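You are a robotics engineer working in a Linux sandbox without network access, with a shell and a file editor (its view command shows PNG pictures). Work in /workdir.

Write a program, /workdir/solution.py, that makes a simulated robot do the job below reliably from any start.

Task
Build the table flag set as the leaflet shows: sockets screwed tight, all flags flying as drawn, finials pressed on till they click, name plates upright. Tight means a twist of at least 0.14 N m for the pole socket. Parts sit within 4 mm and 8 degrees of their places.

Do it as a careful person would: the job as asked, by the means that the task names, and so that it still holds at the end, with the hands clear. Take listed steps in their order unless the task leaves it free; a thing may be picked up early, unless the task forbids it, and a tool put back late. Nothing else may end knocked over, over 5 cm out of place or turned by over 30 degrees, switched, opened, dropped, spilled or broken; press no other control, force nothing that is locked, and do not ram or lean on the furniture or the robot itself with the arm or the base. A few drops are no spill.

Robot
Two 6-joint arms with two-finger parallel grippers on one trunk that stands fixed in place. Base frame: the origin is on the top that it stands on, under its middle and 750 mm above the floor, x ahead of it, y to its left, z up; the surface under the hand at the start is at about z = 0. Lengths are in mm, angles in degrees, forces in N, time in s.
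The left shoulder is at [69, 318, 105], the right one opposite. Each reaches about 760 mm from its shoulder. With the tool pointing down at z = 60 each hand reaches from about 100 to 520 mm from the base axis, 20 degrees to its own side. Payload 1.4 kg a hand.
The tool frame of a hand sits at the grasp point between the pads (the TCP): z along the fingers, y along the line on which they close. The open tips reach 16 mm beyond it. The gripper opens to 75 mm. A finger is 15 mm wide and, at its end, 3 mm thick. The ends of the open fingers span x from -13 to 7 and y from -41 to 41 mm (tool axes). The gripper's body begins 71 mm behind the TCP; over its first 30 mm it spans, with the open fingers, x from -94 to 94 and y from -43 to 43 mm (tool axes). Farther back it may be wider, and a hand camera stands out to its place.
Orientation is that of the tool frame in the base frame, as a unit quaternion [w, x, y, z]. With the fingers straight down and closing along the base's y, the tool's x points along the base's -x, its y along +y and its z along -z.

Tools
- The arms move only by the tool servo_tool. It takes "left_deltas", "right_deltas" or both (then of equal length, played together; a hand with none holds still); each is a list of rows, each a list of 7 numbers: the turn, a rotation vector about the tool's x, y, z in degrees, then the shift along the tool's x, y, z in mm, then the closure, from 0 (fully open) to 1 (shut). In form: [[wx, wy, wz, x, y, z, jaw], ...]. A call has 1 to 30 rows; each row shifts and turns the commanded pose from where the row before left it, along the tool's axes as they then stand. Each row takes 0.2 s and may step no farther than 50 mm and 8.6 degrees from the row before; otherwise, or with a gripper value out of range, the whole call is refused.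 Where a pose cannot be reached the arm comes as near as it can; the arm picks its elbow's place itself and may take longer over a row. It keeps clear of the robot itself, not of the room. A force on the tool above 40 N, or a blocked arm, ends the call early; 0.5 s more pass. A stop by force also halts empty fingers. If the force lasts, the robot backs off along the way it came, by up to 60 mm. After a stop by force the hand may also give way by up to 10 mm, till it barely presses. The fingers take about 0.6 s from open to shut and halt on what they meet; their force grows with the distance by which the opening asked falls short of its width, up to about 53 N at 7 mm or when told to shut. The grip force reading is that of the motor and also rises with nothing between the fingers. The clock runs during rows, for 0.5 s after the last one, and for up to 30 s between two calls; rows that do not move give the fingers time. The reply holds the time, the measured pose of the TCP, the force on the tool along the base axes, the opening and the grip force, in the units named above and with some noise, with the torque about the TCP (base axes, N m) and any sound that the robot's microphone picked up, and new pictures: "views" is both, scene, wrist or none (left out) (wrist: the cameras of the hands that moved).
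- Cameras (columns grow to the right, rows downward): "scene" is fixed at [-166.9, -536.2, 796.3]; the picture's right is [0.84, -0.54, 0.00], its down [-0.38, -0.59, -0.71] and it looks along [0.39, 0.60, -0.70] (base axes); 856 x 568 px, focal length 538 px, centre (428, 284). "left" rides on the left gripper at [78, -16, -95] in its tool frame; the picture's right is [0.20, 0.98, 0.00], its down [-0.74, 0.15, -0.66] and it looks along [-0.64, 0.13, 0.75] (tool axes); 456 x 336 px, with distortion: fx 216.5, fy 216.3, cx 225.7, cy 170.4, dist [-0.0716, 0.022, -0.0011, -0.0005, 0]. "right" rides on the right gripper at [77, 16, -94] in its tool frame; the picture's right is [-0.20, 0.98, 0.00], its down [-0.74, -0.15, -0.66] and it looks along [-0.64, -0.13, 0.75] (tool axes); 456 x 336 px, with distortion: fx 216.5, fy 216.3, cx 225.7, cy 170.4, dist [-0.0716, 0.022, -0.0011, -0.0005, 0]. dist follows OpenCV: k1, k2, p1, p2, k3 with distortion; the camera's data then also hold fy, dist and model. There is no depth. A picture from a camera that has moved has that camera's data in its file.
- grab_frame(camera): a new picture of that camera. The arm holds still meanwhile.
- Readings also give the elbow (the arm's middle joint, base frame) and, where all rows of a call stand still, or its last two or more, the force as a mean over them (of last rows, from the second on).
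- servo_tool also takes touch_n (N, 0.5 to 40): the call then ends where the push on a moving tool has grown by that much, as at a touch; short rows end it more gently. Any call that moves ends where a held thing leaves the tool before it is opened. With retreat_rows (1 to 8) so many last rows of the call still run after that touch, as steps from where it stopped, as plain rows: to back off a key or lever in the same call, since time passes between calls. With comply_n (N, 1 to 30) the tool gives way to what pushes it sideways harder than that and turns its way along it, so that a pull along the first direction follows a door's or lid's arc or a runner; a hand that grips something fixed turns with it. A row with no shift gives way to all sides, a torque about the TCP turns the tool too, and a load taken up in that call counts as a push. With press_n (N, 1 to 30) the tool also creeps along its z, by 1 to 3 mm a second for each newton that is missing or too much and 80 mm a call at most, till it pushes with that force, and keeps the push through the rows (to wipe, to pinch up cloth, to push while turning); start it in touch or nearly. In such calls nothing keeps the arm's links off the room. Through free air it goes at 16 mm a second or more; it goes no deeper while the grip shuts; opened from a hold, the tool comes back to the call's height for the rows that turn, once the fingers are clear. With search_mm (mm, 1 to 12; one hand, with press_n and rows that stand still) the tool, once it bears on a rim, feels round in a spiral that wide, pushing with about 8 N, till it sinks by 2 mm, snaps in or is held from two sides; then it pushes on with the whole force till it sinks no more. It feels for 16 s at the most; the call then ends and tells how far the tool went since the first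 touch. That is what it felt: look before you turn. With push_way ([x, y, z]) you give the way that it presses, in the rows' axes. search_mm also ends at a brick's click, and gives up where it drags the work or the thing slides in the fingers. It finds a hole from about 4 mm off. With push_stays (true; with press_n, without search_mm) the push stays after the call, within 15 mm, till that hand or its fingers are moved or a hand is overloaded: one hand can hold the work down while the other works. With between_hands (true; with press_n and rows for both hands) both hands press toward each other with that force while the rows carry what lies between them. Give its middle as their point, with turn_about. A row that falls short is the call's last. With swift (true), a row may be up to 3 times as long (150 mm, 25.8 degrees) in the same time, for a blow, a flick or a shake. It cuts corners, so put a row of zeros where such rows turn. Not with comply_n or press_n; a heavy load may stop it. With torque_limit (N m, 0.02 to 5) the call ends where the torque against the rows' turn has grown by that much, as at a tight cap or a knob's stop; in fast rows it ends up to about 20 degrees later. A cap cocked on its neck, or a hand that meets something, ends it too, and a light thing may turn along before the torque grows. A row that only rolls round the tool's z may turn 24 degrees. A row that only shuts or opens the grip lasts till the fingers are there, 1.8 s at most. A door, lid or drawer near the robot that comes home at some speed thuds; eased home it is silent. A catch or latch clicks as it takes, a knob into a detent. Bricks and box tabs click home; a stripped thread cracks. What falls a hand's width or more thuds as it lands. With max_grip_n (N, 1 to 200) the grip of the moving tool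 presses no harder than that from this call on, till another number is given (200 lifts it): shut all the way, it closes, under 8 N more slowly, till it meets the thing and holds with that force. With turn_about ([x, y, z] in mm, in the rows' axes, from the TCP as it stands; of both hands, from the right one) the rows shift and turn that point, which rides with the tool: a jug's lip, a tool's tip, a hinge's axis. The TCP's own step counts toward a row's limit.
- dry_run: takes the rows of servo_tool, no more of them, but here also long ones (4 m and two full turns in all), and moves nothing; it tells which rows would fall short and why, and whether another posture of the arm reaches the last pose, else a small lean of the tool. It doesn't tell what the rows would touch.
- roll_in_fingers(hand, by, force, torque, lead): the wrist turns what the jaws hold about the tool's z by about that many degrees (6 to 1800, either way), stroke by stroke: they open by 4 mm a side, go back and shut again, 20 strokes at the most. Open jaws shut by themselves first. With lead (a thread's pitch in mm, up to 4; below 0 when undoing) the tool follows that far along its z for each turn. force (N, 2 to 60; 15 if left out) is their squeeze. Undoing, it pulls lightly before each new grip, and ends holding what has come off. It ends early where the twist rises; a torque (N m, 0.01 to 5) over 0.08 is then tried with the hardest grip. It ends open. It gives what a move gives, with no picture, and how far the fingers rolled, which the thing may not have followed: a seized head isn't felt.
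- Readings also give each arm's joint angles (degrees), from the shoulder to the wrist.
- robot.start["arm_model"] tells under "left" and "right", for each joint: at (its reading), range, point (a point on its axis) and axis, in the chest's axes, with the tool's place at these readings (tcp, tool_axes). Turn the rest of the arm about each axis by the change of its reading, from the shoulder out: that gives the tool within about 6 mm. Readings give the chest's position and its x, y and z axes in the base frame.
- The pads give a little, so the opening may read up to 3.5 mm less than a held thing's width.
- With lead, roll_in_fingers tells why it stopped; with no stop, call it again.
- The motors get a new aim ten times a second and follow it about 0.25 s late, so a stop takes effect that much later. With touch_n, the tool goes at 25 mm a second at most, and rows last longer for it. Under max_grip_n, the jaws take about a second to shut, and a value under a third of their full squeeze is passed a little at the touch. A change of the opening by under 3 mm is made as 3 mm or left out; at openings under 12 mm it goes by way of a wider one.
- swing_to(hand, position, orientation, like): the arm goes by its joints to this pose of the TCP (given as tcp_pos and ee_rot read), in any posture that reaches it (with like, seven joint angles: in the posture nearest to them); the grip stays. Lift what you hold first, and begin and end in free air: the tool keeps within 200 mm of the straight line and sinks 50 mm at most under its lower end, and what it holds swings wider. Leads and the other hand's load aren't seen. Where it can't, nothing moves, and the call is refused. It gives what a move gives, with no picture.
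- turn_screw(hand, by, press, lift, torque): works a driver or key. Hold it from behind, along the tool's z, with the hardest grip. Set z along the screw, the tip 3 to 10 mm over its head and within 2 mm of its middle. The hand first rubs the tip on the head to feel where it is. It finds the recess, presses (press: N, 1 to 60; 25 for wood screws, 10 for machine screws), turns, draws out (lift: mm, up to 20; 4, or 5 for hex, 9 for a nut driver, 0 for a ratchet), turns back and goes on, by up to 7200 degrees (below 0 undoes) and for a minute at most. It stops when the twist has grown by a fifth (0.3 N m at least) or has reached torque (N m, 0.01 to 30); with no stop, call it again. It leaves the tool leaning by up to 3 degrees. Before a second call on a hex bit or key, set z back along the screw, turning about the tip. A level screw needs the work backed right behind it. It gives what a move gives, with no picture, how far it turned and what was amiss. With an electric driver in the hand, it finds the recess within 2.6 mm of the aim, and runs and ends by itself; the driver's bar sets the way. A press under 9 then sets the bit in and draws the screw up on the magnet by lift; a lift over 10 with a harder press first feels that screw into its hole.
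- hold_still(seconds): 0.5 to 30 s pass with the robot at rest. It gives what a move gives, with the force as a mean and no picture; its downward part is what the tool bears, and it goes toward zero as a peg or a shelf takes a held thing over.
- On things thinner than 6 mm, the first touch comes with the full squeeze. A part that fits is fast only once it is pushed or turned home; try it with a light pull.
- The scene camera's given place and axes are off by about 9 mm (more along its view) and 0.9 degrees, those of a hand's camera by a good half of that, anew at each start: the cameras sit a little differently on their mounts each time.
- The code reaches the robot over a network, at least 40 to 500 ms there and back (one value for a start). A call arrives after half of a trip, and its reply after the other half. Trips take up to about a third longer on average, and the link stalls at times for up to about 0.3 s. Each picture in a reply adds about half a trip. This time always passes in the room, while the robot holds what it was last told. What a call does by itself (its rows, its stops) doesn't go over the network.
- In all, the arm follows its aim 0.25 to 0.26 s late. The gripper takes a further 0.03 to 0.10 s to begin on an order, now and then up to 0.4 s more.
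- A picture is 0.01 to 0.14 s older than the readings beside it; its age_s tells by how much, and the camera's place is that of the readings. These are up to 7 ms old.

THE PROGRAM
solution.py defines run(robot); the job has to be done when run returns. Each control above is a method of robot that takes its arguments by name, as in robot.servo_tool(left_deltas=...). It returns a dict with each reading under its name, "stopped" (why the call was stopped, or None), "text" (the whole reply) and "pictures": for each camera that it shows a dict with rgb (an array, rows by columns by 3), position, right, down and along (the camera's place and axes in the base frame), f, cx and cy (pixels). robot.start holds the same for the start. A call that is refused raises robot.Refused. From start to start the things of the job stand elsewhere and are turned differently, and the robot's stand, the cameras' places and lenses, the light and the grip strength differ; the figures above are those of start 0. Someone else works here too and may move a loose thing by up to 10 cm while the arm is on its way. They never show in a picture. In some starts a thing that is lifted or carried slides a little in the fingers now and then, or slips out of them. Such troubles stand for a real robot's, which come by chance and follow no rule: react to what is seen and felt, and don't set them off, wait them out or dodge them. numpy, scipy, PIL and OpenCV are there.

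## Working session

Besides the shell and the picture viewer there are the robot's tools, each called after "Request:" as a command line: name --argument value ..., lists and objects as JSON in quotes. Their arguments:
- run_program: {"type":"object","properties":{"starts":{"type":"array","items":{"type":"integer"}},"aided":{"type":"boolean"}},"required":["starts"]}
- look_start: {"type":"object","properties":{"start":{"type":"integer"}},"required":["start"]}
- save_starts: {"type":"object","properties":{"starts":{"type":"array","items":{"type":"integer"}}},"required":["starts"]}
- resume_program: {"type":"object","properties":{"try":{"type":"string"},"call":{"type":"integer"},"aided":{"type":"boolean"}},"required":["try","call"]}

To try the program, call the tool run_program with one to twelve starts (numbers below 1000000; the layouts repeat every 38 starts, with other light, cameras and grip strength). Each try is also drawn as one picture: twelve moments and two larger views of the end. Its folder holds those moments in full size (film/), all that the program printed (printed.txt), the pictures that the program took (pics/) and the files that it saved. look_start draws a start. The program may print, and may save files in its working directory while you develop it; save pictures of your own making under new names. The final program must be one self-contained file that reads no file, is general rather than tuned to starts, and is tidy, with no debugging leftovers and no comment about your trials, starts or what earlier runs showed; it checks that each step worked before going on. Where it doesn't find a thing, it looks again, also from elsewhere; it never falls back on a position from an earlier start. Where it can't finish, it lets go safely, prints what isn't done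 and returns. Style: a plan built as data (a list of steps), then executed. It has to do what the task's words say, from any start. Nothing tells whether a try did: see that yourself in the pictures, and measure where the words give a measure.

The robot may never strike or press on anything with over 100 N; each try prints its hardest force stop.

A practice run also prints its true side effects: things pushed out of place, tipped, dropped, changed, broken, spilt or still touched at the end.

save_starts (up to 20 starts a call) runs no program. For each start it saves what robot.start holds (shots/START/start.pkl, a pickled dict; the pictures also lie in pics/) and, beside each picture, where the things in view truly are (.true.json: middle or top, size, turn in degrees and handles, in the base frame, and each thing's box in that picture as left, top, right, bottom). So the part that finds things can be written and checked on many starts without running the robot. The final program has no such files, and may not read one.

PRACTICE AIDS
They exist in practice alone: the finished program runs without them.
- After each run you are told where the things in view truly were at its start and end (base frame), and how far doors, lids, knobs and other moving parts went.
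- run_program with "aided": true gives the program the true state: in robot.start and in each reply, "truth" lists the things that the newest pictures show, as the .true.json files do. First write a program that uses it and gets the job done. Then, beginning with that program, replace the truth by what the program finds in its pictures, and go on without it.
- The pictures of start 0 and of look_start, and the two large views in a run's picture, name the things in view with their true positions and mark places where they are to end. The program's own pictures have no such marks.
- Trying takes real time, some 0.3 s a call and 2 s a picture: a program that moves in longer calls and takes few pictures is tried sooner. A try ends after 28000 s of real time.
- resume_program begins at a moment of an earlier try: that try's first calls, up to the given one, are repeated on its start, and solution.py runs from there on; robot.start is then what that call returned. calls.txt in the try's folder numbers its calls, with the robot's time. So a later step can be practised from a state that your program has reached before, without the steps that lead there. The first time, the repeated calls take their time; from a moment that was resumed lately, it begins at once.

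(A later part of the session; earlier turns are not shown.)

```bash
cd /workdir && cat t128.py && python t128.py 045_start56:108,110,112,115 045_start94:106,108,110,113 045_start74:150,152,154,157 045_start98:96,98,100,103
```

```text
from vv import *
ims=[]
for a in sys.argv[1:]:
    run,cs=a.split(':')
    for c in cs.split(','):
        v=vload(run,int(c)); im=np.clip(v.rgb*v.gains*1.15,0,255).astype(np.uint8)[...,::-1].copy()
        for t in v.things:
            if t.kind in FLAGS:
                for u in trace(t.kind.solids,t.pose,v,()).pixels: cv2.circle(im,(int(u[0]*8),int(u[1]*8)),6,(0,255,0),-1,cv2.LINE_AA,3)
        im=im[::-1,::-1].copy(); cv2.putText(im,f'{run[-2:]} {c}',(3,12),0,.45,(255,255,0),1); ims.append(im)
cv2.imwrite('v/a.png',mont(ims,3))
```

View /workdir/v/a.png

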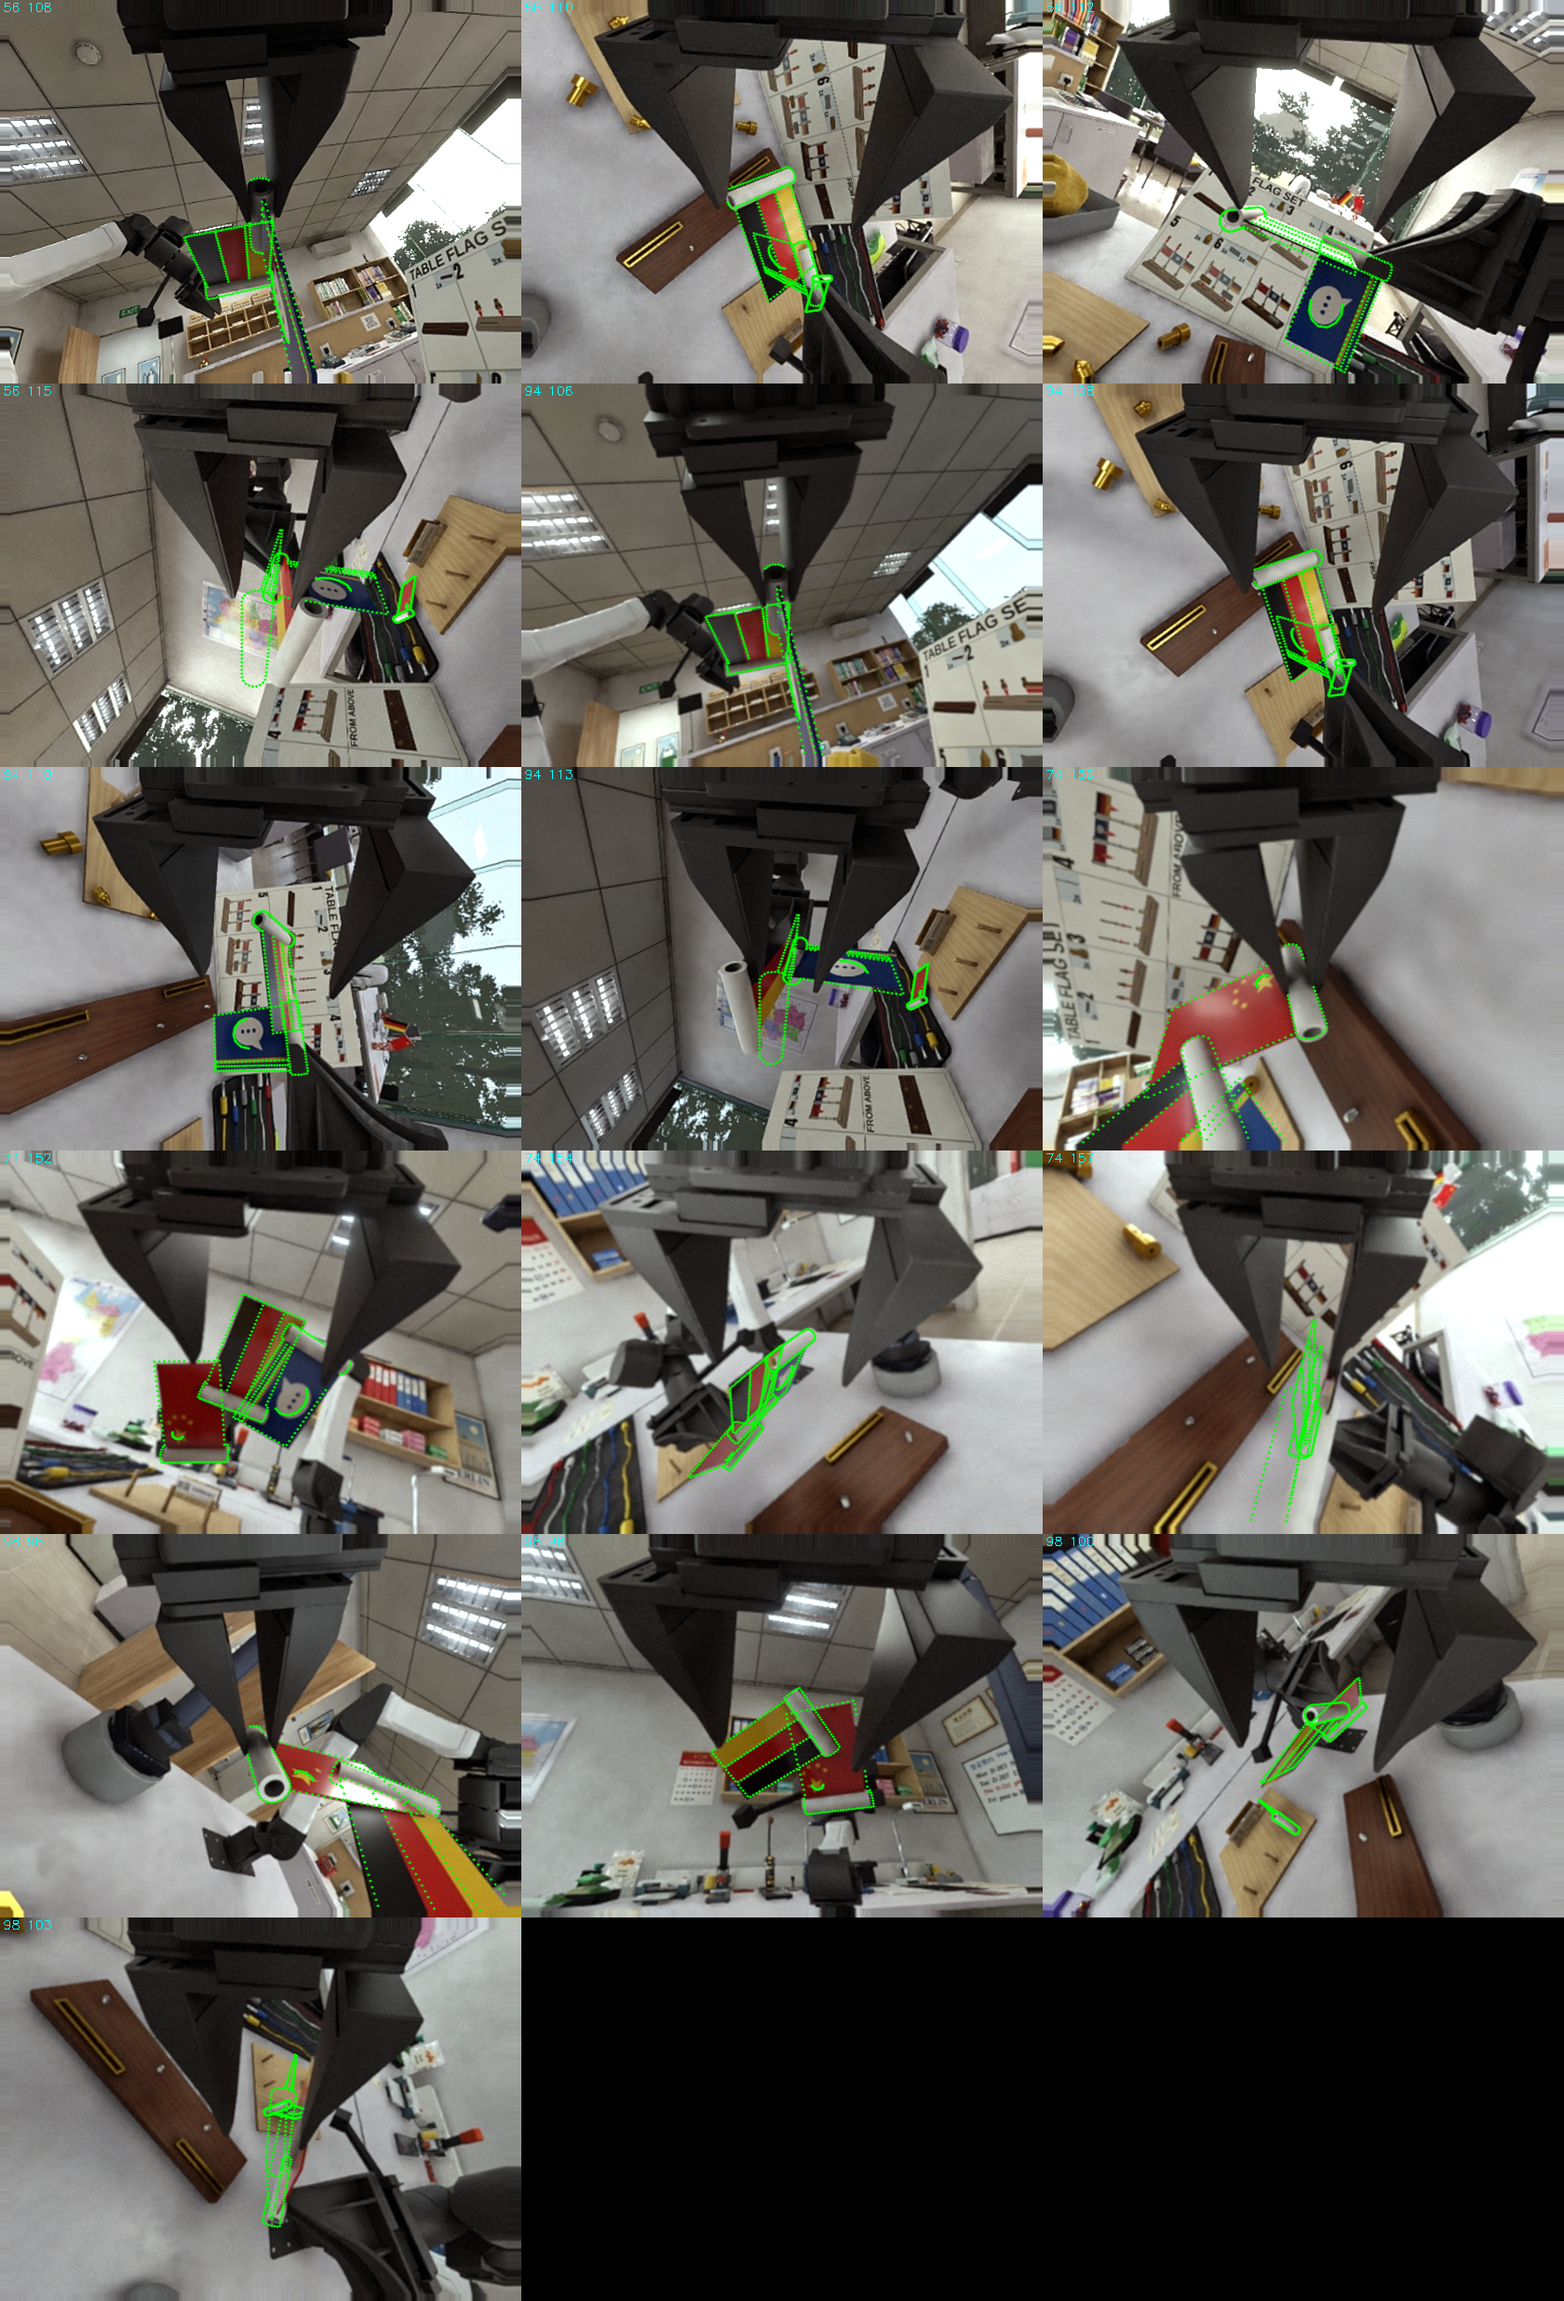

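```bash
cd /workdir && cat > e30.py <<'EOF'
from ed import *
sub('l_handling','''LIFT, LOW_LIFT = 35.0, 20.0
''','''LIFT, LOW_LIFT = 35.0, 20.0
STANDOFF = 95.0  # so far back from its grip, a hand is clear of what the other hand holds out
''')
sub('l_handling','''    for some in (tools, tools @ carried @ shift(*-np.array(away)) @ inverse(carried)):
''','''    for some in (tools, tools @ shift(z=-STANDOFF), tools @ carried @ shift(*-np.array(away)) @ inverse(carried)):
''')
sub('l_handling','''            takes = tool @ carried @ np.array([grips.tools, shift(*away) @ grips.tools])
            free, costs = cheap_first(np.arange(len(grips.tools)), grips.costs + reach_costs(taker, takes[0], 0) + reach_costs(taker, takes[1], 0), 100)
''','''            takes = tool @ carried @ np.array([grips.tools, grips.tools @ shift(z=APPROACH - STANDOFF), shift(*away) @ grips.tools])
            free, costs = cheap_first(np.arange(len(grips.tools)), grips.costs + sum(reach_costs(taker, some, 0) for some in takes), 100)
''')
sub('l_handling','''move.grasp @ shift(z=-APPROACH)), move.grips.opening)
    views = [view.behind''','''move.grasp @ shift(z=-STANDOFF)), move.grips.opening)
    views = [view.behind''')
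sub('l_handling','''    withdraw(giver, 50)
''','''    withdraw(giver, STANDOFF)
''')
sub('p_knots','''TUGS = (6, 12, 17, *[20] * 25)  # newtons, each kept up for a while
RECOIL = 70.0  # how far the hands spring back as the flags part
''','''TUGS = (6, 12, 17, 21, *[24] * 25)  # newtons, each kept up for as many seconds
RECOIL = 100.0  # how far each hand may spring back as the flags part
''')
between('p_knots','''        if gain > RECOIL / 2 or not''','''def pull_apart''','''        parted = gain > RECOIL / 3 and all(map(gripping, ways))
        if parted or not all(map(gripping, ways)):
            break
        apart += gain
    for share in () if parted else (0.6, 0.3, 0):
        bear(share * force)
    return parted


''')
sub('p_knots','''and draws them apart."""
    lying''','''and tells whether it drew them apart."""
    lying''')
between('p_knots','''        for arm in cell.arms:
            push(arm, 0)''','''        knot = [flag for''','''        for arm, far in ((holder, two), (taker, one)):
            carries(arm, [flag for flag in links[arm.held] if flag is not far] if parted else knot)
            push(arm, 0)
        cell.busy = None
        if not parted:
            hand_over(cell, taker if gripping(holder) else holder)
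    return parted


def untangle_flags(cell):
    flags, parted = cell.all(*FLAGS), False
    for count in range(6):
        for arm in cell.arms:
            if arm.held is not None and not (parted and arm.riders):
                put_away(cell, arm)
        for flag in flags:
            if not any(arm.held for arm in cell.arms) and (count or cell.troubles or stuck_to(flag, flags, -3)):
                locate(cell, flag)
''')
sub('p_knots','''        pull_apart(cell, knot)
''','''        parted = pull_apart(cell, knot)
''')
EOF
cat ed.py; python e30.py && sed -n 45,125p src/p_knots.py
```

```text
def sub(f,a,b):
    p='/workdir/src/'+f+'.py'; s=open(p).read(); assert s.count(a)==1,(f,s.count(a),a); open(p,'w').write(s.replace(a,b))
def between(f,a,b,new):
    """replace from the start of a up to (not including) b"""
    p='/workdir/src/'+f+'.py'; s=open(p).read(); assert s.count(a)==1,(f,s.count(a),a); i=s.index(a); j=s.index(b,i+1) if b else len(s); open(p,'w').write(s[:i]+new+s[j:])
    ways = (joint @ turn(Y, np.arange(0, 360, 6)))[:, :3, X]
    stuck = sleeve_gaps(pose(position=ways[:, None] * np.arange(100, -1, -4)[:, None]) @ flag.pose, other).min((0, -1)) < 3
    own = [pull_costs(flag, grips.tools, joint, ways, knot) for grips in TUG_GRIPS]
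    totals = np.hstack(own).min(1) + np.minimum(pull_costs(other, grasps, joint, -ways, knot).min(1), 40) - 0.5 * stuck.argmax(1)
    best = totals.argmin()
    print("    best tug", flag.kind.name, other.kind.name, totals.min(), "length", 100 - 4 * stuck.argmax(1)[best], "own", [o[best].min() for o in own], ways[best] @ flag.pose[:3, :3])
    return totals[best], [grips.priced(costs[best]) for grips, costs in zip(TUG_GRIPS, own)], ways[best] @ flag.pose[:3, :3]


def tug(cell, taker, way):
    """Has the hands draw their flags apart, not hard but for long, as cloth only creeps out of a sleeve; tells whether they parted."""
    ways, apart = {cell.other(taker): -way, taker: way}, 0
    starts = {hand: hand.tool for hand in ways}

    def bear(force):
        for hand, way in ways.items():
            push(hand, force, shift(*way * apart / 2) @ starts[hand], way, max_grip_n=200)

    for force in TUGS:
        bear(force)
        reply = cell.robot.hold_still(seconds=force)
        for hand in ways:
            hand.take_readings(reply)
        gain = sum((hand.tool - starts[hand])[:3, 3] @ way for hand, way in ways.items()) - apart
        print(f"    tug {force} apart {apart + gain:.1f}", *(f"| {offset(hand.tool, starts[hand])} {hand.force} {hand.width}" for hand in ways))
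        parted = gain > RECOIL / 3 and all(map(gripping, ways))
        if parted or not all(map(gripping, ways)):
            break
        apart += gain
    for share in () if parted else (0.6, 0.3, 0):
        bear(share * force)
    return parted


def pull_apart(cell, knot):
    """Lifts flags that are stuck together, gets a firm grip on two of them, one for each hand, and tells whether it drew them apart."""
    lying, links = {flag: copy.copy(flag) for flag in knot}, {flag: stuck_to(flag, knot) for flag in knot}

    def plan(flag, other, *grasps):
        return best_tug(lying[flag], lying[other], lying.values(), *grasps)

    def carries(arm, flags):
        arm.riders = {flag: inverse(lying[arm.held].pose) @ lying[flag].pose for flag in flags if flag is not arm.held}

    pair = min(((flag, other) for flag in knot for other in links[flag]), key=lambda pair: plan(*pair)[0])
    first = easiest(cell, [Errand(flag, FLAG_GRIPS[:3], 40, any_grip) for flag in knot])
    taker = fetch(cell, first.thing.kind, lambda *_: first, None).arm
    holder, (one, two) = cell.other(taker), sorted(pair, key=lambda flag: flag is first.thing)
    carries(taker, knot)
    meet(cell, taker, Errand(one, plan(one, two)[1], 0, any_grip))
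    carries(holder, knot)
    hand_over(cell, taker)
    _, grips, way = plan(two, one, holder.grasp[None])
    meet(cell, holder, Errand(two, grips, 0, any_grip), RECOIL * way)
    parted = False
    try:
        parted = tug(cell, taker, two.pose[:3, :3] @ way)
    finally:
        for arm, far in ((holder, two), (taker, one)):
            carries(arm, [flag for flag in links[arm.held] if flag is not far] if parted else knot)
            push(arm, 0)
        cell.busy = None
        if not parted:
            hand_over(cell, taker if gripping(holder) else holder)
    return parted


def untangle_flags(cell):
    flags, parted = cell.all(*FLAGS), False
    for count in range(6):
        for arm in cell.arms:
            if arm.held is not None and not (parted and arm.riders):
                put_away(cell, arm)
        for flag in flags:
            if not any(arm.held for arm in cell.arms) and (count or cell.troubles or stuck_to(flag, flags, -3)):
                locate(cell, flag)
        knot = [flag for flag in flags if stuck_to(flag, flags)]
        if not knot:
            return
        parted = pull_apart(cell, knot)
    raise Trouble("the flags don't come apart")
```

```bash
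cd /workdir && sed -n '/meet right/,/TROUBLE/p' runs/045_start56/out.txt | sed 's/  */ /g' | cut -c1-170 | head -42; echo; sed -n '/apart 182/,$p' runs/045_start112/out.txt | sed 's/  */ /g' | cut -c1-170 | head -30; python build.py dev.py x3.py; python t130.py
```

```text
 meet right 0.6047677350037524 1.2 [28.7 0. 21.13]
 offered 0.34 0.56 [ 0.07 -0.57 1.92 0.84 1.12 0.24]
 line up 0.5 0.8819378744897131 [ 0.07 -0.09 0.02 -0.32 0.15 0.3 ] 243
 pick miss [-0.24 -0.75 1.55 -0.4 -0.09 -0.07]
 tug 6 apart 26.8 | [ 2.99 -3.55 -1. -0.26 0.57 -0.9 ] [ 1.4 1. -0.3] 13.2 | [ 4.2 23.41 0.13 1.15 -0.41 6.98] [ 1.1 -2.3 1.3] 0.8
 tug 12 apart 84.2 | [ 4.7 -22.46 0.06 -0.31 1. -2.35] [2. 0.7 2.1] 13.2 | [ 6.76 61.98 -2.11 2.85 -0.74 13.96] [ 0.4 -1.5 1. ] 0.8
 in hand: width 0.8 support 0.20 n 95 [-0.23 -0.04 0.14 -0.01 -0.52 0.18] [0.29 0.31 0.63 0.25 0.7 0.54]
 line up 0.7 1.1069523837953505 [ 0.04 0.17 -0.25 0.04 0.06 0.13] 39
 set down miss [-0.4 1.07 -1.05 -0.05 -0.06 0.04]
 in hand: width 13.2 support 0.54 n 218 [ -0.47 0.01 -1.09 0.99 1.31 -26.54] [0.26 0.12 0.31 0.21 0.3 0.18]
 line up 0.5 1.1176752236800824 [-0.07 0.08 -0.3 -0.01 0.2 0.04] 107
 set down miss [-0.61 -0.5 -2.84 -0.5 0.22 0.02]
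 Chinese flag scores 0.83 0.92 (known 0.83 0.92), 1.0 mm from where it was, lean 88
 German flag scores 0.03 0.09 (known 0.03 0.09), 2.8 mm from where it was, lean 2
the German flag is not where it was
 German flag scores 0.06 0.33 (known 0.06 0.33), 1.4 mm from where it was, lean 82
the German flag is not where it was
no camera gets to see the place
no camera gets to see the place
 German flag scores 0.06 0.34 (known 0.06 0.34), 2.1 mm from where it was, lean 90
the German flag is not where it was
TROUBLE at call 313 []

 tug 28 apart 182.5 | [ 47.55 115.62 -26.05 17.35 -2.8 27.21] [ 0.3 -1. 1.1] 0.8 | [ -3.33 -69.68 -10.69 -14.46 -4.23 -5.5 ] [1.3 5.4 0.7] 0.8
 line up 0.5 0.4862796778451549 [-0.04 -0.1 -0.43 -0. -0.03 -0.06] 190
 set down miss [-1.65 1.38 -1.8 0.42 0.24 -0.04]
 in hand: width 0.8 support 0.89 n 91 [ 1.21 -0.02 -1.99 0.36 0.18 0.03] [0.27 0.32 0.36 0.13 0.56 0.58]
 line up 0.5 0.9339713213516972 [-0.14 -0.21 0.02 -0.27 0.1 -0.07] 57
 set down miss [-0.47 -1.11 -0.97 -0.05 0.31 -0.17]
 Chinese flag scores 0.88 0.93 (known 0.61 0.78), 3.3 mm from where it was, lean 1
 German flag scores 0.41 0.38 (known 0.06 0.34), 8.8 mm from where it was, lean 2
 German flag scores 0.31 0.40 (known 0.06 0.35), 17.6 mm from where it was, lean 7
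 German flag scores 0.34 0.40 (known 0.06 0.40), 33.6 mm from where it was, lean 7
 office flag scores 0.27 0.28 (known 0.07 0.50), 93.7 mm from where it was, lean 7
 office flag scores 0.27 0.57 (known 0.31 0.47), 8.6 mm from where it was, lean 1
 office flag scores 0.65 0.81 (known 0.46 0.62), 8.2 mm from where it was, lean 178
## end
the flag set is built
end clock 1016.7 cpu 105 calls 257
044_start56 63 118s
   German flag scores 0.94 0.99 (known 0.94 0.99), 0.9 mm from where it was, lean 2
   office flag scores 0.10 0.98 (known 0.10 0.98), 0.8 mm from where it was, lean 89
   best tug German flag office flag -2.8971271008169106 length 28 own [np.float64(0.7542414250874551), np.float64(8.836152241687758)] [-1. 0. -0.]
   best tug office flag German flag -2.8971271008169124 length 28 own [np.float64(6.053083107986225), np.float64(5.348631474095633)] [ 0. -0. -1.]
   German flag scores 0.94 0.96 (known 0.83 0.90), 0.7 mm from where it was, lean 2
   move: left cost 0.5 w 14.6 grasp at [-5.3 0. 35.9] tilt 50 goal [0. 0. 0.] lean 0
   move: left cost 0.0 w 14.6 grasp at [-5.3 -0.3 36.5] tilt 50 goal [0. 0. 0.] lean 0
   best tug office flag German flag -2.8971271008169124 length 28 own [np.float64(6.053083107986225), np.float64(5.348631474095633)] [ 0. -0. -1.]
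   meet left 4.816661050700315 14.6 [2.3 0. 4. ]
   offered 0.08 0.62 [-0.7 0.5 3.4 -1.5 0.5 0.4]
   best tug German flag office flag -1.946181574799433 length 28 own [np.float64(0.7542414250874551), np.float64(8.836152241687758)] [-1. 0. -0.]
   meet right 0.5169807658513561 1.2 [28.7 0. 21.1]
   offered 0.86 0.88 [ 1.2 0.1 0. -0.1 0. -0.7]
   tug 6 apart 36.6 | [ 1.7 -6.5 2.1 -0. 0.1 -1. ] [0 0 0] 14 | [ 8.4 27.3 -11.7 3.6 1. 7. ] [0 0 0] 0.8
   set down miss [-0.2 -0.1 -0. -0.1 0.1 0.1]
   set down miss [ 0.8 -0.5 0.2 -0. -0.1 -0.1]
   German flag scores 0.91 0.93 (known 0.58 0.53), 10.7 mm from where it was, lean 11
   German flag scores 0.85 0.90 (known 0.85 0.90), 10.4 mm from where it was, lean 11
   office flag scores 0.35 0.23 (known 0.04 0.20), 101.2 mm from where it was, lean 5
   office flag scores 0.29 0.28 (known 0.04 0.19), 118.5 mm from where it was, lean 85
   office flag scores 0.44 0.42 (known 0.04 0.18), 112.7 mm from where it was, lean 94
   the office flag is not where it was
   office flag scores 0.21 0.22 (known 0.04 0.18), 39.7 mm from where it was, lean 100
   office flag scores 0.04 0.19 (known 0.04 0.18), 43.4 mm from where it was, lean 86
   the office flag is not where it was
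   office flag scores 0.05 0.24 (known 0.05 0.24), 4.1 mm from where it was, lean 97
   the office flag is not where it was
   TROUBLE the office flag doesn't show clearly
044_start60 69 23s
   German flag scores 0.89 0.88 (known 0.76 0.88), 1.0 mm from where it was, lean 91
   Chinese flag scores 0.90 0.96 (known 0.81 0.97), 0.6 mm from where it was, lean 90
   best tug German flag Chinese flag -1.0632264102708993 length 40 own [np.float64(0.1531412888694445), np.float64(12.554433138875302)] [ 1. 0. -0.2]
   best tug Chinese flag German flag -1.063226410270901 length 40 own [np.float64(6.283632300859654), np.float64(19.173842243443318)] [ 0.2 -0. -1. ]
   Chinese flag scores 0.93 0.94 (known 0.87 0.94), 0.1 mm from where it was, lean 90
   move: right cost 5.7 w 14.6 grasp at [-5. 12.3 23.3] tilt 70 goal [0. 0. 0.] lean 0
   move: right cost 0.0 w 14.6 grasp at [-3.7 10.6 22.1] tilt 70 goal [0. 0. 0.] lean 0
   best tug German flag Chinese flag -1.0632264102708993 length 40 own [np.float64(0.1531412888694445), np.float64(12.554433138875302)] [ 1. 0. -0.2]
   meet right -1.0084833202956598 1.2 [52.8 -0. 24. ]
   offered 0.90 0.92 [-0.4 1.6 -0.2 0.1 -0.1 -0.7]
   best tug Chinese flag German flag -0.9281627980049869 length 40 own [np.float64(6.283632300859654), np.float64(19.173842243443318)] [ 0.2 -0. -1. ]
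   meet left 5.577456672791959 1.2 [79. -0. 6.7]
   offered 0.65 0.77 [ 0.3 -1.7 -0.3 0.5 0.7 -0.3]
   tug 6 apart 26.0 | [ 3.9 4.7 1.5 0.3 -0.6 1.4] [0 0 0] 0.8 | [ 13. -15.8 -19.1 -2.9 2.5 -4.9] [0 0 0] 0.8
   tug 12 apart 81.4 | [ 8.4 22.6 9.1 0.6 -2. 3. ] [0 0 0] 0.8 | [ 22.8 -45.8 -44.6 -6. 5.6 -9.8] [0 0 0] 0.8
   set down miss [-0.2 0.3 0.2 -0.1 0.1 -0.1]
   set down miss [-0.1 -0.1 -0.3 -0. 0.1 -0.1]
   office flag scores 0.37 0.77 (known 0.37 0.77), 0.8 mm from where it was, lean 1
   office flag scores 0.36 0.83 (known 0.36 0.83), 0.6 mm from where it was, lean 1
   German flag scores 0.92 0.89 (known 0.50 0.44), 16.9 mm from where it was, lean 90
   German flag scores 0.91 0.89 (known 0.42 0.39), 16.8 mm from where it was, lean 90
   Chinese flag scores 0.83 0.83 (known 0.44 0.36), 16.1 mm from where it was, lean 90
   Chinese flag scores 0.88 0.86 (known 0.60 0.48), 16.1 mm from where it was, lean 90
044_start74 121 27s
   Chinese flag scores 0.87 0.88 (known 0.87 0.88), 0.7 mm from where it was, lean 89
   German flag scores 0.85 0.90 (known 0.85 0.90), 0.9 mm from where it was, lean 91
   office flag scores 0.08 0.64 (known 0.08 0.64), 0.6 mm from where it was, lean 89
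   best tug Chinese flag German flag -6.732037941419401 length 40 own [np.float64(0.3197550408422407), np.float64(7.366733645432116)] [-0.8 0. 0.6]
   best tug German flag Chinese flag -6.7320379414194 length 40 own [np.float64(0.44820701773835747), np.float64(12.309053315045256)] [ 1. -0. -0.2]
   best tug German flag office flag -3.8918596279992457 length 28 own [np.float64(1.1067202933634155), np.float64(14.802792287456155)] [0.7 0. 0.7]
   best tug office flag German flag -3.8918596279992466 length 28 own [np.float64(4.001420078637356), np.float64(18.286347379904004)] [0.6 0. 0.8]
   Chinese flag scores 0.89 0.82 (known 0.82 0.82), 0.1 mm from where it was, lean 89
   move: right cost 6.0 w 14.6 grasp at [-4.3 13.3 27.1] tilt 100 goal [0. 0. 0.] lean 0
   move: right cost 0.0 w 14.6 grasp at [-3.3 10.9 27.9] tilt 100 goal [0. 0. 0.] lean 0
   best tug German flag Chinese flag -6.7320379414194 length 40 own [np.float64(0.44820701773835747), np.float64(12.309053315045256)] [ 1. -0. -0.2]
   meet right -1.050678661036238 1.2 [55. -0. 35.7]
   offered 0.77 0.87 [-0.2 1.4 -0.4 0.6 -0.2 -0.2]
   best tug Chinese flag German flag -6.6815137694391575 length 40 own [np.float64(0.3197550408422407), np.float64(7.366733645432116)] [-0.8 0. 0.6]
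   meet left -0.8899877091950953 1.2 [28.7 0. 37.1]
   offered 0.89 0.87 [-1.2 -0.9 -0.2 -0.2 0.7 0.5]
   tug 6 apart 29.6 | [ 6.2 10.9 -3.1 1.9 -0.2 2.5] [0 0 0] 0.8 | [ 3. -16.1 -16.7 -3.5 2.9 -3.6] [0 0 0] 0.8
   tug 12 apart 92.0 | [11.5 37.5 -1.4 4.1 -0.6 5. ] [0 0 0] 0.8 | [ 2.2 -47.2 -39.8 -7.5 6.4 -7.2] [0 0 0] 0.8
   set down miss [ 0.5 -0.6 -0. -0.1 -0.1 0. ]
   best tug German flag office flag -4.129299975997185 length 28 own [np.float64(3.365034713260431), np.float64(6.774378865713813)] [-0.8 -0. 0.6]
   best tug office flag German flag -4.129299975997155 length 28 own [np.float64(1.5056653107423903), np.float64(7.999834626699302)] [-0.9 0. 0.5]
   move: left cost 0.0 w 1.2 grasp at [55. -0. 35.7] tilt 90 goal [0. 0. 0.] lean 0
   best tug office flag German flag -4.129299975997155 length 28 own [np.float64(1.5056653107423903), np.float64(7.999834626699302)] [-0.9 0. 0.5]
   meet left 2.725258741622703 1.2 [26. -0. 35.8]
   offered 0.05 0.22 [ 1.2 0.7 -1.4 -4.1 2.4 -2.4]
   TROUBLE the fingers missed the office flag and shut to 0 mm
```

```bash
cd /workdir && cat > t133.py <<'EOF'
import pickle,glob,collections
for run in sorted(glob.glob('runs/04[345]_start*')):
    try: L=pickle.load(open(run+'/log.pkl','rb'))['calls']
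    except Exception: continue
    out=[]
    for h in ('left','right'):
        w=collections.Counter(r[h+'_gripper_width'] for n,k,r in L if n!='dry_run' and h+'_gripper_width' in r and r[h+'_gripper_width']<2)
        o=collections.Counter(r[h+'_gripper_width'] for n,k,r in L if n!='dry_run' and h+'_gripper_width' in r and r[h+'_gripper_width']>74)
        out.append((h[0],sorted(w.items()),o.most_common(1)[0][0]))
    print(run[5:],out)
EOF
python t133.py | cut -c1-220; python - <<'EOF'
import pickle
L=[x for x in pickle.load(open('/workdir/runs/045_start56/log.pkl','rb'))['calls'] if x[0]!='dry_run']
for i in range(116,136):
    n,k,r=L[i-1]; print(i,n,[a for a in k if 'deltas' in a],k.get('max_grip_n'),r['left_gripper_width'],r['left_grasp_force'],r['right_gripper_width'],r['right_grasp_force'],r['stopped'],r.get('heard'))
EOF
```

```text
043_start63 [('l', [(0.0, 33), (0.3, 6), (0.5, 7), (0.7, 1)], 75.0), ('r', [(0.0, 23)], 75.0)]
043_start67 [('l', [(0.0, 15)], 74.9), ('r', [(0.0, 14)], 74.9)]
043_start68 [('l', [(0.0, 27)], 74.9), ('r', [(0.0, 8)], 74.9)]
043_start69 [('l', [(0.9, 1)], 75.0), ('r', [], 75.0)]
043_start72 [('l', [(0.0, 10)], 74.9), ('r', [], 74.9)]
043_start86 [('l', [(0.0, 7)], 74.6), ('r', [(0.0, 9)], 74.9)]
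043_start87 [('l', [(0.0, 16)], 74.5), ('r', [(0.0, 23)], 75.1)]
043_start88 [('l', [], 75.0), ('r', [], 75.0)]
043_start89 [('l', [(0.0, 13)], 75.0), ('r', [(0.6, 15)], 75.0)]
043_start90 [('l', [], 74.9), ('r', [(0.0, 37)], 74.9)]
043_start91 [('l', [(0.0, 16)], 75.1), ('r', [], 75.1)]
043_start92 [('l', [(0.0, 15)], 74.9), ('r', [(0.0, 65), (0.7, 7)], 74.9)]
044_start56 [('l', [], 75.1), ('r', [], 75.1)]
044_start60 [('l', [], 75.0), ('r', [(0.0, 7)], 75.0)]
044_start69 [('l', [(0.0, 32), (0.7, 8)], 75.0), ('r', [(0.0, 17)], 75.0)]
044_start74 [('l', [], 75.0), ('r', [], 75.0)]
044_start86 [('l', [], 74.9), ('r', [(0.0, 24)], 74.9)]
044_start88 [('l', [(0.0, 24)], 75.0), ('r', [(0.0, 27)], 75.0)]
044_start93 [('l', [(0.0, 27), (0.3, 7), (0.8, 8)], 75.0), ('r', [(0.0, 16), (0.6, 17)], 75.0)]
044_start95 [('l', [(0.0, 25)], 74.9), ('r', [], 74.9)]
044_start96 [('l', [], 75.0), ('r', [(0.0, 15), (0.1, 10)], 75.0)]
044_start97 [('l', [(0.0, 13), (0.7, 1)], 75.0), ('r', [(0.0, 29)], 75.0)]
044_start99 [('l', [], 75.0), ('r', [(0.0, 14)], 75.0)]
045_start112 [('l', [(0.8, 68)], 74.9), ('r', [(0.8, 58)], 74.9)]
045_start56 [('l', [(0.8, 18)], 75.1), ('r', [], 75.1)]
045_start60 [('l', [(0.0, 4), (0.3, 1), (0.7, 1), (0.8, 1), (0.9, 6), (1.0, 46), (1.3, 38), (1.4, 1)], 75.0), ('r', [(0.7, 90)], 75.0)]
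045_start74 [('l', [(0.0, 1), (0.9, 49), (1.1, 17)], 75.0), ('r', [(0.9, 65), (1.1, 28)], 75.0)]
045_start94 [('l', [(0.0, 1)], 75.0), ('r', [], 75.0)]
045_start98 [('l', [], 75.0), ('r', [(0.0, 7)], 75.0)]
116 servo_tool ['left_deltas'] None 32.1 0.0 14.0 17.7 None None
117 servo_tool ['left_deltas'] None 32.1 0.1 13.8 16.4 None None
118 servo_tool ['left_deltas'] None 32.1 0.2 13.8 15.8 None None
119 servo_tool ['left_deltas'] None 32.1 0.1 13.5 19.2 None None
120 servo_tool ['left_deltas'] 20 0.8 0.0 13.5 19.3 None None
121 servo_tool ['right_deltas'] 200 0.8 0.0 13.2 49.7 None None
122 servo_tool ['left_deltas'] 200 0.8 0.1 13.2 50.2 None None
123 hold_still [] None 0.8 0.0 13.2 49.6 None None
124 servo_tool ['left_deltas'] None 0.8 0.0 13.2 50.1 None None
125 servo_tool ['right_deltas'] None 0.8 0.1 13.2 50.0 None None
126 servo_tool ['right_deltas'] 200 0.8 0.0 13.2 49.6 None None
127 servo_tool ['left_deltas'] 200 0.8 0.1 13.2 49.9 None None
128 hold_still [] None 0.8 0.1 13.2 50.1 None None
129 servo_tool ['left_deltas'] None 0.8 0.1 13.2 49.9 None None
130 servo_tool ['right_deltas'] None 0.8 0.1 13.2 50.6 None None
131 servo_tool ['right_deltas'] None 0.8 0.1 13.2 49.8 None None
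132 swing_to [] None 0.8 0.0 13.2 50.2 None None
133 servo_tool ['left_deltas'] None 0.8 0.0 13.2 50.0 None None
134 servo_tool ['left_deltas'] None 0.8 0.0 13.2 50.1 None None
135 servo_tool ['left_deltas'] None 0.8 0.0 13.2 50.0 None None
```

```bash
cd /workdir && cat > t133.py <<'EOF'
import pickle,glob,collections
for run in sorted(glob.glob('runs/04[0345]_start*')):
    try: L=pickle.load(open(run+'/log.pkl','rb'))['calls']
    except Exception: continue
    out=[]
    for h in ('left','right'):
        w=collections.defaultdict(list)
        for n,k,r in L:
            if n!='dry_run' and h+'_gripper_width' in r and r[h+'_gripper_width']<2: w[r[h+'_gripper_width']].append(r[h+'_grasp_force'])
        out+=[f'{h[0]}{a}:{min(b):.0f}-{max(b):.0f}' for a,b in sorted(w.items())]
    print(run[5:].replace('start',''),*out,end=' | ')
EOF
python t133.py
```

```text
040_63 l0.0:39-40 r0.0:36-43 r0.7:4-4 | 040_66 l0.0:44-45 | 040_67 l0.0:0-44 | 040_68 | 040_69 l0.0:0-41 r0.0:21-22 | 040_70 l0.0:29-31 r0.0:4-4 | 040_71 l0.0:0-46 r0.0:0-20 r0.6:0-0 | 040_72 l0.0:0-44 | 040_73 l0.0:18-23 l0.3:0-0 r0.0:20-21 | 040_75 l0.0:6-20 r0.0:20-21 | 040_76 l0.0:5-37 r0.0:18-18 | 040_77 l0.0:7-42 l0.4:0-0 r0.0:0-43 r0.4:0-0 | 043_63 l0.0:19-43 l0.3:0-0 l0.5:0-0 l0.7:0-0 r0.0:6-32 | 043_67 l0.0:38-41 r0.0:0-18 | 043_68 l0.0:26-42 r0.0:7-17 | 043_69 l0.9:0-0 | 043_72 l0.0:0-43 | 043_86 l0.0:40-41 r0.0:17-18 | 043_87 l0.0:32-33 r0.0:0-14 | 043_88 | 043_89 l0.0:18-41 r0.6:52-54 | 043_90 r0.0:0-19 | 043_91 l0.0:0-41 | 043_92 l0.0:0-44 r0.0:0-25 r0.7:0-0 | 044_56 | 044_60 r0.0:44-45 | 044_69 l0.0:0-44 l0.7:0-0 r0.0:0-44 | 044_74 | 044_86 r0.0:0-1 | 044_88 l0.0:20-42 r0.0:12-34 | 044_93 l0.0:10-20 l0.3:0-0 l0.8:0-0 r0.0:11-17 r0.6:58-59 | 044_95 l0.0:28-46 | 044_96 r0.0:0-0 r0.1:0-0 | 044_97 l0.0:0-0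 l0.7:0-0 r0.0:0-0 | 044_99 r0.0:0-17 | 045_112 l0.8:37-38 r0.8:38-39 | 045_56 l0.8:0-0 | 045_60 l0.0:0-5 l0.3:17-17 l0.7:20-20 l0.8:20-20 l0.9:21-22 l1.0:21-23 l1.3:23-24 l1.4:24-24 r0.7:58-60 | 045_74 l0.0:0-0 l0.9:29-30 l1.1:29-30 r0.9:29-30 r1.1:29-30 | 045_94 l0.0:39-39 | 045_98 r0.0:0-10 | 
```

```bash
cd /workdir && cat > e31.py <<'EOF'
from ed import *
sub('f_arm','''        self.width, self.force = reply[f"{self.name}_gripper_width"], np.array(reply[f"{self.name}_wrist_force"])
''','''        self.width, self.squeeze = reply[f"{self.name}_gripper_width"], reply[f"{self.name}_grasp_force"]
        self.force = np.array(reply[f"{self.name}_wrist_force"])
''')
sub('l_handling','''def gripping(arm):
    return max(arm.grips.width - (4.5 if arm.grips.width > 6 else 2.6), 0.25) < arm.width < arm.grips.width + 2.5
''','''def empty(arm):
    """Whether the fingers are shut on nothing. They may stop as far apart as cloth is thick, but then they don't squeeze."""
    return arm.width < 1.2 and (arm.grips.width > 2 or arm.width < 0.25 or arm.squeeze < 2.5)


def gripping(arm):
    return arm.grips.width - 4.5 < arm.width < arm.grips.width + 2.5 and not empty(arm)
''')
sub('l_handling','''    if arm.width < min(arm.grips.width / 5, 1.5):
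''','''    if empty(arm):
''')
sub('p_knots','pads + ways * np.arange(0, 45, 5)[:, None, None, None]','pads + ways * np.arange(0, 25, 3)[:, None, None, None]')
between('p_knots','def best_tug','def tug(','''def tug_costs(flag, other, knot, grasps=TUG_TOOLS):
    """The ways, in its own frame, to draw a flag off another that is held by one of the grasps, and what each costs with each grip."""
    joint = junction(flag, other)
    ways = (joint @ turn(Y, np.arange(0, 360, 6)))[:, :3, X]
    stuck = sleeve_gaps(pose(position=ways[:, None] * np.arange(100, -1, -4)[:, None]) @ flag.pose, other).min((0, -1)) < 3
    holding = np.minimum(pull_costs(other, grasps, joint, -ways, knot).min(1), 40) - 0.5 * stuck.argmax(1)
    return ways @ flag.pose[:3, :3], pull_costs(flag, TUG_TOOLS, joint, ways, knot) + holding[:, None]


def tug_errand(flag, costs):
    return Errand(flag, [grips.priced(own) for grips, own in zip(TUG_GRIPS, np.split(costs, [len(TUG_GRIPS[0].tools)]))], 0, any_grip)


''')
sub('p_knots','return best_tug(lying','return tug_costs(lying')
sub('p_knots','key=lambda pair: plan(*pair)[0])','key=lambda pair: plan(*pair)[1].min())')
sub('p_knots','Errand(one, plan(one, two)[1], 0, any_grip))','tug_errand(one, plan(one, two)[1].min(0)))')
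sub('p_knots','''    _, grips, way = plan(two, one, holder.grasp[None])
    meet(cell, holder, Errand(two, grips, 0, any_grip), RECOIL * way)
''','''    way, costs = min(zip(*plan(two, one, holder.grasp[None])), key=lambda choice: choice[1].min())
    print("    tug way", two.kind.name, way, costs.min())
    meet(cell, holder, tug_errand(two, costs), RECOIL * way)
''')
EOF
python e31.py && grep -n "_grasp_force" src/*.py && sed -i 's/def hold_still(s,seconds): s.knot=\[\]; s.clock+=seconds/def hold_still(s,seconds): s.part(); s.clock+=seconds/; s/n+._grasp_force.:0}/n+"_grasp_force":20*bool(s.held[n])}/' fake.py && cat >> fake.py <<'EOF'
def _part(s):
    hs=[h[0] for h in s.held.values() if h]
    if len(hs)==2 and all(h in s.knot for h in hs): s.knot.remove(min(hs,key=lambda h:h.kind is FLAGS[2]))
Fake.part=_part
EOF
python build.py dev.py x3.py; sed -i "s/'scores',//" t130.py; python t130.py
```

```text
src/f_arm.py:50:        self.width, self.squeeze = reply[f"{self.name}_gripper_width"], reply[f"{self.name}_grasp_force"]
src/m_fitting.py:184:        print("    lower", arm.held.pose[2, 3] - height, offset(arm.tool, top), arm.force, arm.reply[arm.name + "_grasp_force"], arm.width)
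044_start56 63 39s
   move: left cost 0.5 w 14.6 grasp at [-5.3 0. 35.9] tilt 50 goal [0. 0. 0.] lean 0
   move: left cost 0.0 w 14.6 grasp at [-5.3 -0.3 36.5] tilt 50 goal [0. 0. 0.] lean 0
   meet left -4.7916422614655705 1.2 [27.3 0. 26. ]
   offered 0.08 0.70 [ 2.3 0.8 2. -0.2 0.4 1.5]
   tug way German flag [-1. 0. 0.1] -4.104530756123556
   meet right -4.284446350133678 1.2 [41. 0. 19.8]
   offered 0.81 0.80 [-0.2 0.2 -1.5 -0.7 -0. -0.1]
   tug 6 apart 41.0 | [13.5 -4.9 -1.8 -0.9 -1. -3.9] [0 0 0] 0.8 | [-15.8 24.9 -14.5 6.1 4.4 0.5] [0 0 0] 0.8
   set down miss [-0.1 -0. -0.1 -0.1 0.1 0. ]
   set down miss [ 0.8 -0.6 0.2 -0.1 -0.1 -0.1]
   the office flag is not where it was
044_start60 69 22s
   move: right cost 5.7 w 14.6 grasp at [-5. 12.3 23.3] tilt 70 goal [0. 0. 0.] lean 0
   move: right cost 0.0 w 14.6 grasp at [-3.7 10.6 22.1] tilt 70 goal [0. 0. 0.] lean 0
   meet right -4.002628797213781 1.2 [52.8 -0. 24. ]
   offered 0.90 0.92 [-0.4 1.6 -0.2 0.1 -0.1 -0.7]
   tug way Chinese flag [ 0.2 -0. -1. ] -2.7059405757827646
   meet left -2.7207506029655697 1.2 [77. -0. 5.9]
   offered 0.66 0.80 [ 0.3 -1.7 -0.3 0.4 0.7 -0.2]
   tug 6 apart 18.8 | [ 3.8 4.7 1.5 0.3 -0.6 1.4] [0 0 0] 0.8 | [ 12.5 -10.2 -12.2 -1.3 2.3 -3.7] [0 0 0] 0.8
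   tug 12 apart 59.0 | [ 8.7 19.1 8.2 0.5 -2. 3. ] [0 0 0] 0.8 | [ 23.4 -30.2 -30.6 -2.9 5.1 -7.3] [0 0 0] 0.8
   set down miss [-0.2 0.3 0.2 -0.1 0.1 -0.1]
   set down miss [ 0.1 0.2 -0.1 -0. 0. 0. ]
044_start74 121 67s
   move: right cost 6.0 w 14.6 grasp at [-4.3 13.3 27.1] tilt 100 goal [0. 0. 0.] lean 0
   move: right cost 0.0 w 14.6 grasp at [-3.3 10.9 27.9] tilt 100 goal [0. 0. 0.] lean 0
   meet right -9.47199347419376 1.2 [41.3 -0. 29.8]
   offered 0.72 0.88 [ 0.5 1.6 -0.3 0.7 -0.3 0.2]
   tug way Chinese flag [-0.6 0. 0.8] -7.923351989982379
   meet left -9.518073565071024 1.2 [41. 0. 35.8]
   offered 0.87 0.84 [-1.1 -0.8 -0.6 -0.2 0.7 0.1]
   tug 6 apart 28.1 | [ 7.1 15.7 -17.4 3.3 2.5 4.9] [0 0 0] 0.8 | [ 6. -8.3 0.5 -0.7 -0.3 -2.3] [0 0 0] 0.8
   tug 12 apart 86.6 | [ 13.3 46.5 -40.3 6.8 5.2 10. ] [0 0 0] 0.8 | [ 9.4 -29.4 8. -1.2 -0.7 -4.7] [0 0 0] 0.8
   set down miss [ 0.5 -0.6 0. -0.1 -0.1 -0. ]
   move: left cost 0.0 w 1.2 grasp at [41.3 -0. 29.9] tilt 75 goal [0. 0. 0.] lean 0
   meet left -6.774668578279432 1.2 [67. -0. 43.8]
   offered 0.14 0.80 [-0.2 -0.4 0.1 0. 0.8 1. ]
   tug way German flag [0.4 0. 0.9] -7.1498753287931
   meet right -7.381110712101025 1.2 [41.3 -0. 29.8]
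   offered 0.73 0.82 [-0.3 0.2 0.1 0.5 -0.7 -0.6]
   tug 6 apart 18.3 | [ 1.6 -2.6 1.9 0.2 -0.3 -0.5] [0 0 0] 0.8 | [15.7 10.9 -6.5 1.9 -0. 4.5] [0 0 0] 0.8
   tug 12 apart 55.8 | [ 0.8 -14.8 5.5 0.5 -0.9 -1.3] [0 0 0] 0.8 | [ 32.1 31.1 -15.3 3.9 0.2 8.9] [0 0 0] 0.8
   set down miss [-0.1 -0. 0.1 -0. 0.1 0. ]
   set down miss [ 0.7 -0.2 0. -0. -0.1 -0. ]
   the office flag is not where it was
   the office flag is not where it was
   the office flag is not where it was
   TROUBLE the office flag doesn't show clearly
```

```bash
cd /workdir; for s in 56 60 74 94 98 112; do ls -l --time-style=+%H:%M runs/045_start$s/views | awk 'NR==2{print $6} END{print $6}' | xargs; done; grep -h "office flag scores" runs/044_start9[3-9]/out.txt | cut -c1-90 | head -8; cat src/k_stock.py | sed -n 1,78p
```

```text
01:20 01:48
01:20 01:56
01:20 01:56
01:20 01:35
01:20 01:30
01:20 01:49
    office flag scores 0.94 0.97 (known 0.94 0.97), 0.9 mm from where it was, lean 97
    office flag scores 0.87 0.89 (known 0.87 0.89), 1.5 mm from where it was, lean 92
    office flag scores 0.83 0.79 (known 0.83 0.79), 4.1 mm from where it was, lean 90
    office flag scores 0.90 0.92 (known 0.90 0.92), 0.5 mm from where it was, lean 90
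    office flag scores 0.84 0.88 (known 0.84 0.88), 0.6 mm from where it was, lean 90
    office flag scores 0.85 0.86 (known 0.85 0.86), 7.8 mm from where it was, lean 58
    office flag scores 0.88 0.89 (known 0.88 0.89), 7.5 mm from where it was, lean 59
    office flag scores 0.87 0.84 (known 0.87 0.84), 3.5 mm from where it was, lean 91


# ---------------------------------------------------------------- taking stock

TABLE = np.array([(0, -750), (580, 750)])


def look_again(cell, point, views, distance=230):
    """One more view of a point, from a side that the given views don't have, if a camera can get there."""
    try:
        cell.views.append(cell.look_at(point, distance, apart_from=views))
        return cell.views[-1:]
    except Trouble as trouble:
        print(trouble)
        return []


def find_for_sure(cell, kind, count, low, high):
    """So many things of a kind. Where they don't show clearly, the hands look closer, and then all over the area."""
    spots = [np.array([x, y, 10]) for x in np.linspace(low[0], high[0], 4)[1:-1] for y in np.arange(low[1] + 80, high[1], 160)]
    checked, extra = [], []
    for _ in range(len(spots) + 2 * count + 2):
        found = search(kind, cell.views, low, high, cell.others(), count)
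        doubtful = [thing.middle() for thing in found if thing.score < SURE]
        if len(found) == count and not doubtful:
            return found
        fresh = [spot for spot in doubtful if sum(length(spot - old) < 40 for old in checked) < 2] or spots
        if not fresh:
            break
        checked.append(fresh.pop(0))
        extra += look_again(cell, checked[-1], extra[-1:] + best_views(cell.views, checked[-1], 20, 2))
    if len(found) < count or found[-1].score < 0.25:
        raise Trouble(f"not every {kind.name} is to be seen")
    return found


def furnish_boards(cell, boards):
    """Tells the two boards apart by what stands on them, and adds them with their poles and plates."""
    def dressed(board, half_turn, kind, loads, places):
        stand = Thing(kind, board.pose @ turn(Z, half_turn), board.score)
        starts = [stand.pose @ shift(x, y, BOARD_TOP) for x, y in places]
        return [stand] + [fit_thing(load, start, best_views(cell.views, carry(start, [load.middle])[0], 40, 7), [stand], (2,) * 6, (5, 3, 2))
                          for load, start in zip(loads, starts)]

    for kind, loads, places in ((FLAG_BOARD, PLATES, RACKS), (POLE_BOARD, (POLE,) * 3, HOLDERS)):
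        board, things = max(((board, dressed(board, half_turn, kind, loads, places)) for board in boards for half_turn in (0, 180)),
                            key=lambda choice: sum(thing.score for thing in choice[1]))
        boards.remove(board)
        cell.things += things


def survey(cell):
    """Calibrates the arms, and finds what stands round the work."""
    points = cell.calibrate()
    cell.things += [*find_leaflet(points), *find_tray(cell.views), *find_leads(cell.views)]


def take_stock(cell):
    cell.things = [MAST, *FEET, UNSEEN, *cell.all(LEAFLET, TRAY, LEADS)]
    cell.things += find_for_sure(cell, BASE, 1, *TABLE)
    flags = []
    for _ in FLAGS:
        rest = [kind for kind in FLAGS if kind not in [flag.kind for flag in flags]]
        flags += sorted((flag for kind in rest for flag in search(kind, cell.views, *TABLE, cell.others() + flags)), key=lambda flag: flag.score)[-1:]
    cell.things += flags
    furnish_boards(cell, find_for_sure(cell, BOARD, 2, *TABLE))
    cell.change_frame(levelling(cell.all(BASE, POLE_BOARD, FLAG_BOARD)), cell.others(MAST, *FEET))
    cell.things.remove(UNSEEN)
    cell.bare = bare_table(cell.views)
    middle = cell.all(POLE_BOARD)[0].pose[:2, 3]
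    for kind in (SOCKET, FINIAL):
        cell.things += find_for_sure(cell, kind, 3, middle - 250, middle + 250)
    for kind in FLAGS:
        if not any(flag.score > 0.7 * SURE for flag in cell.all(kind)):
            cell.things = cell.others(*cell.all(kind))
            middle = cell.all(FLAG_BOARD)[0].pose[:2, 3]
            cell.things += find_for_sure(cell, kind, 1, middle - 300, middle + 300)
    cell.views = []
```

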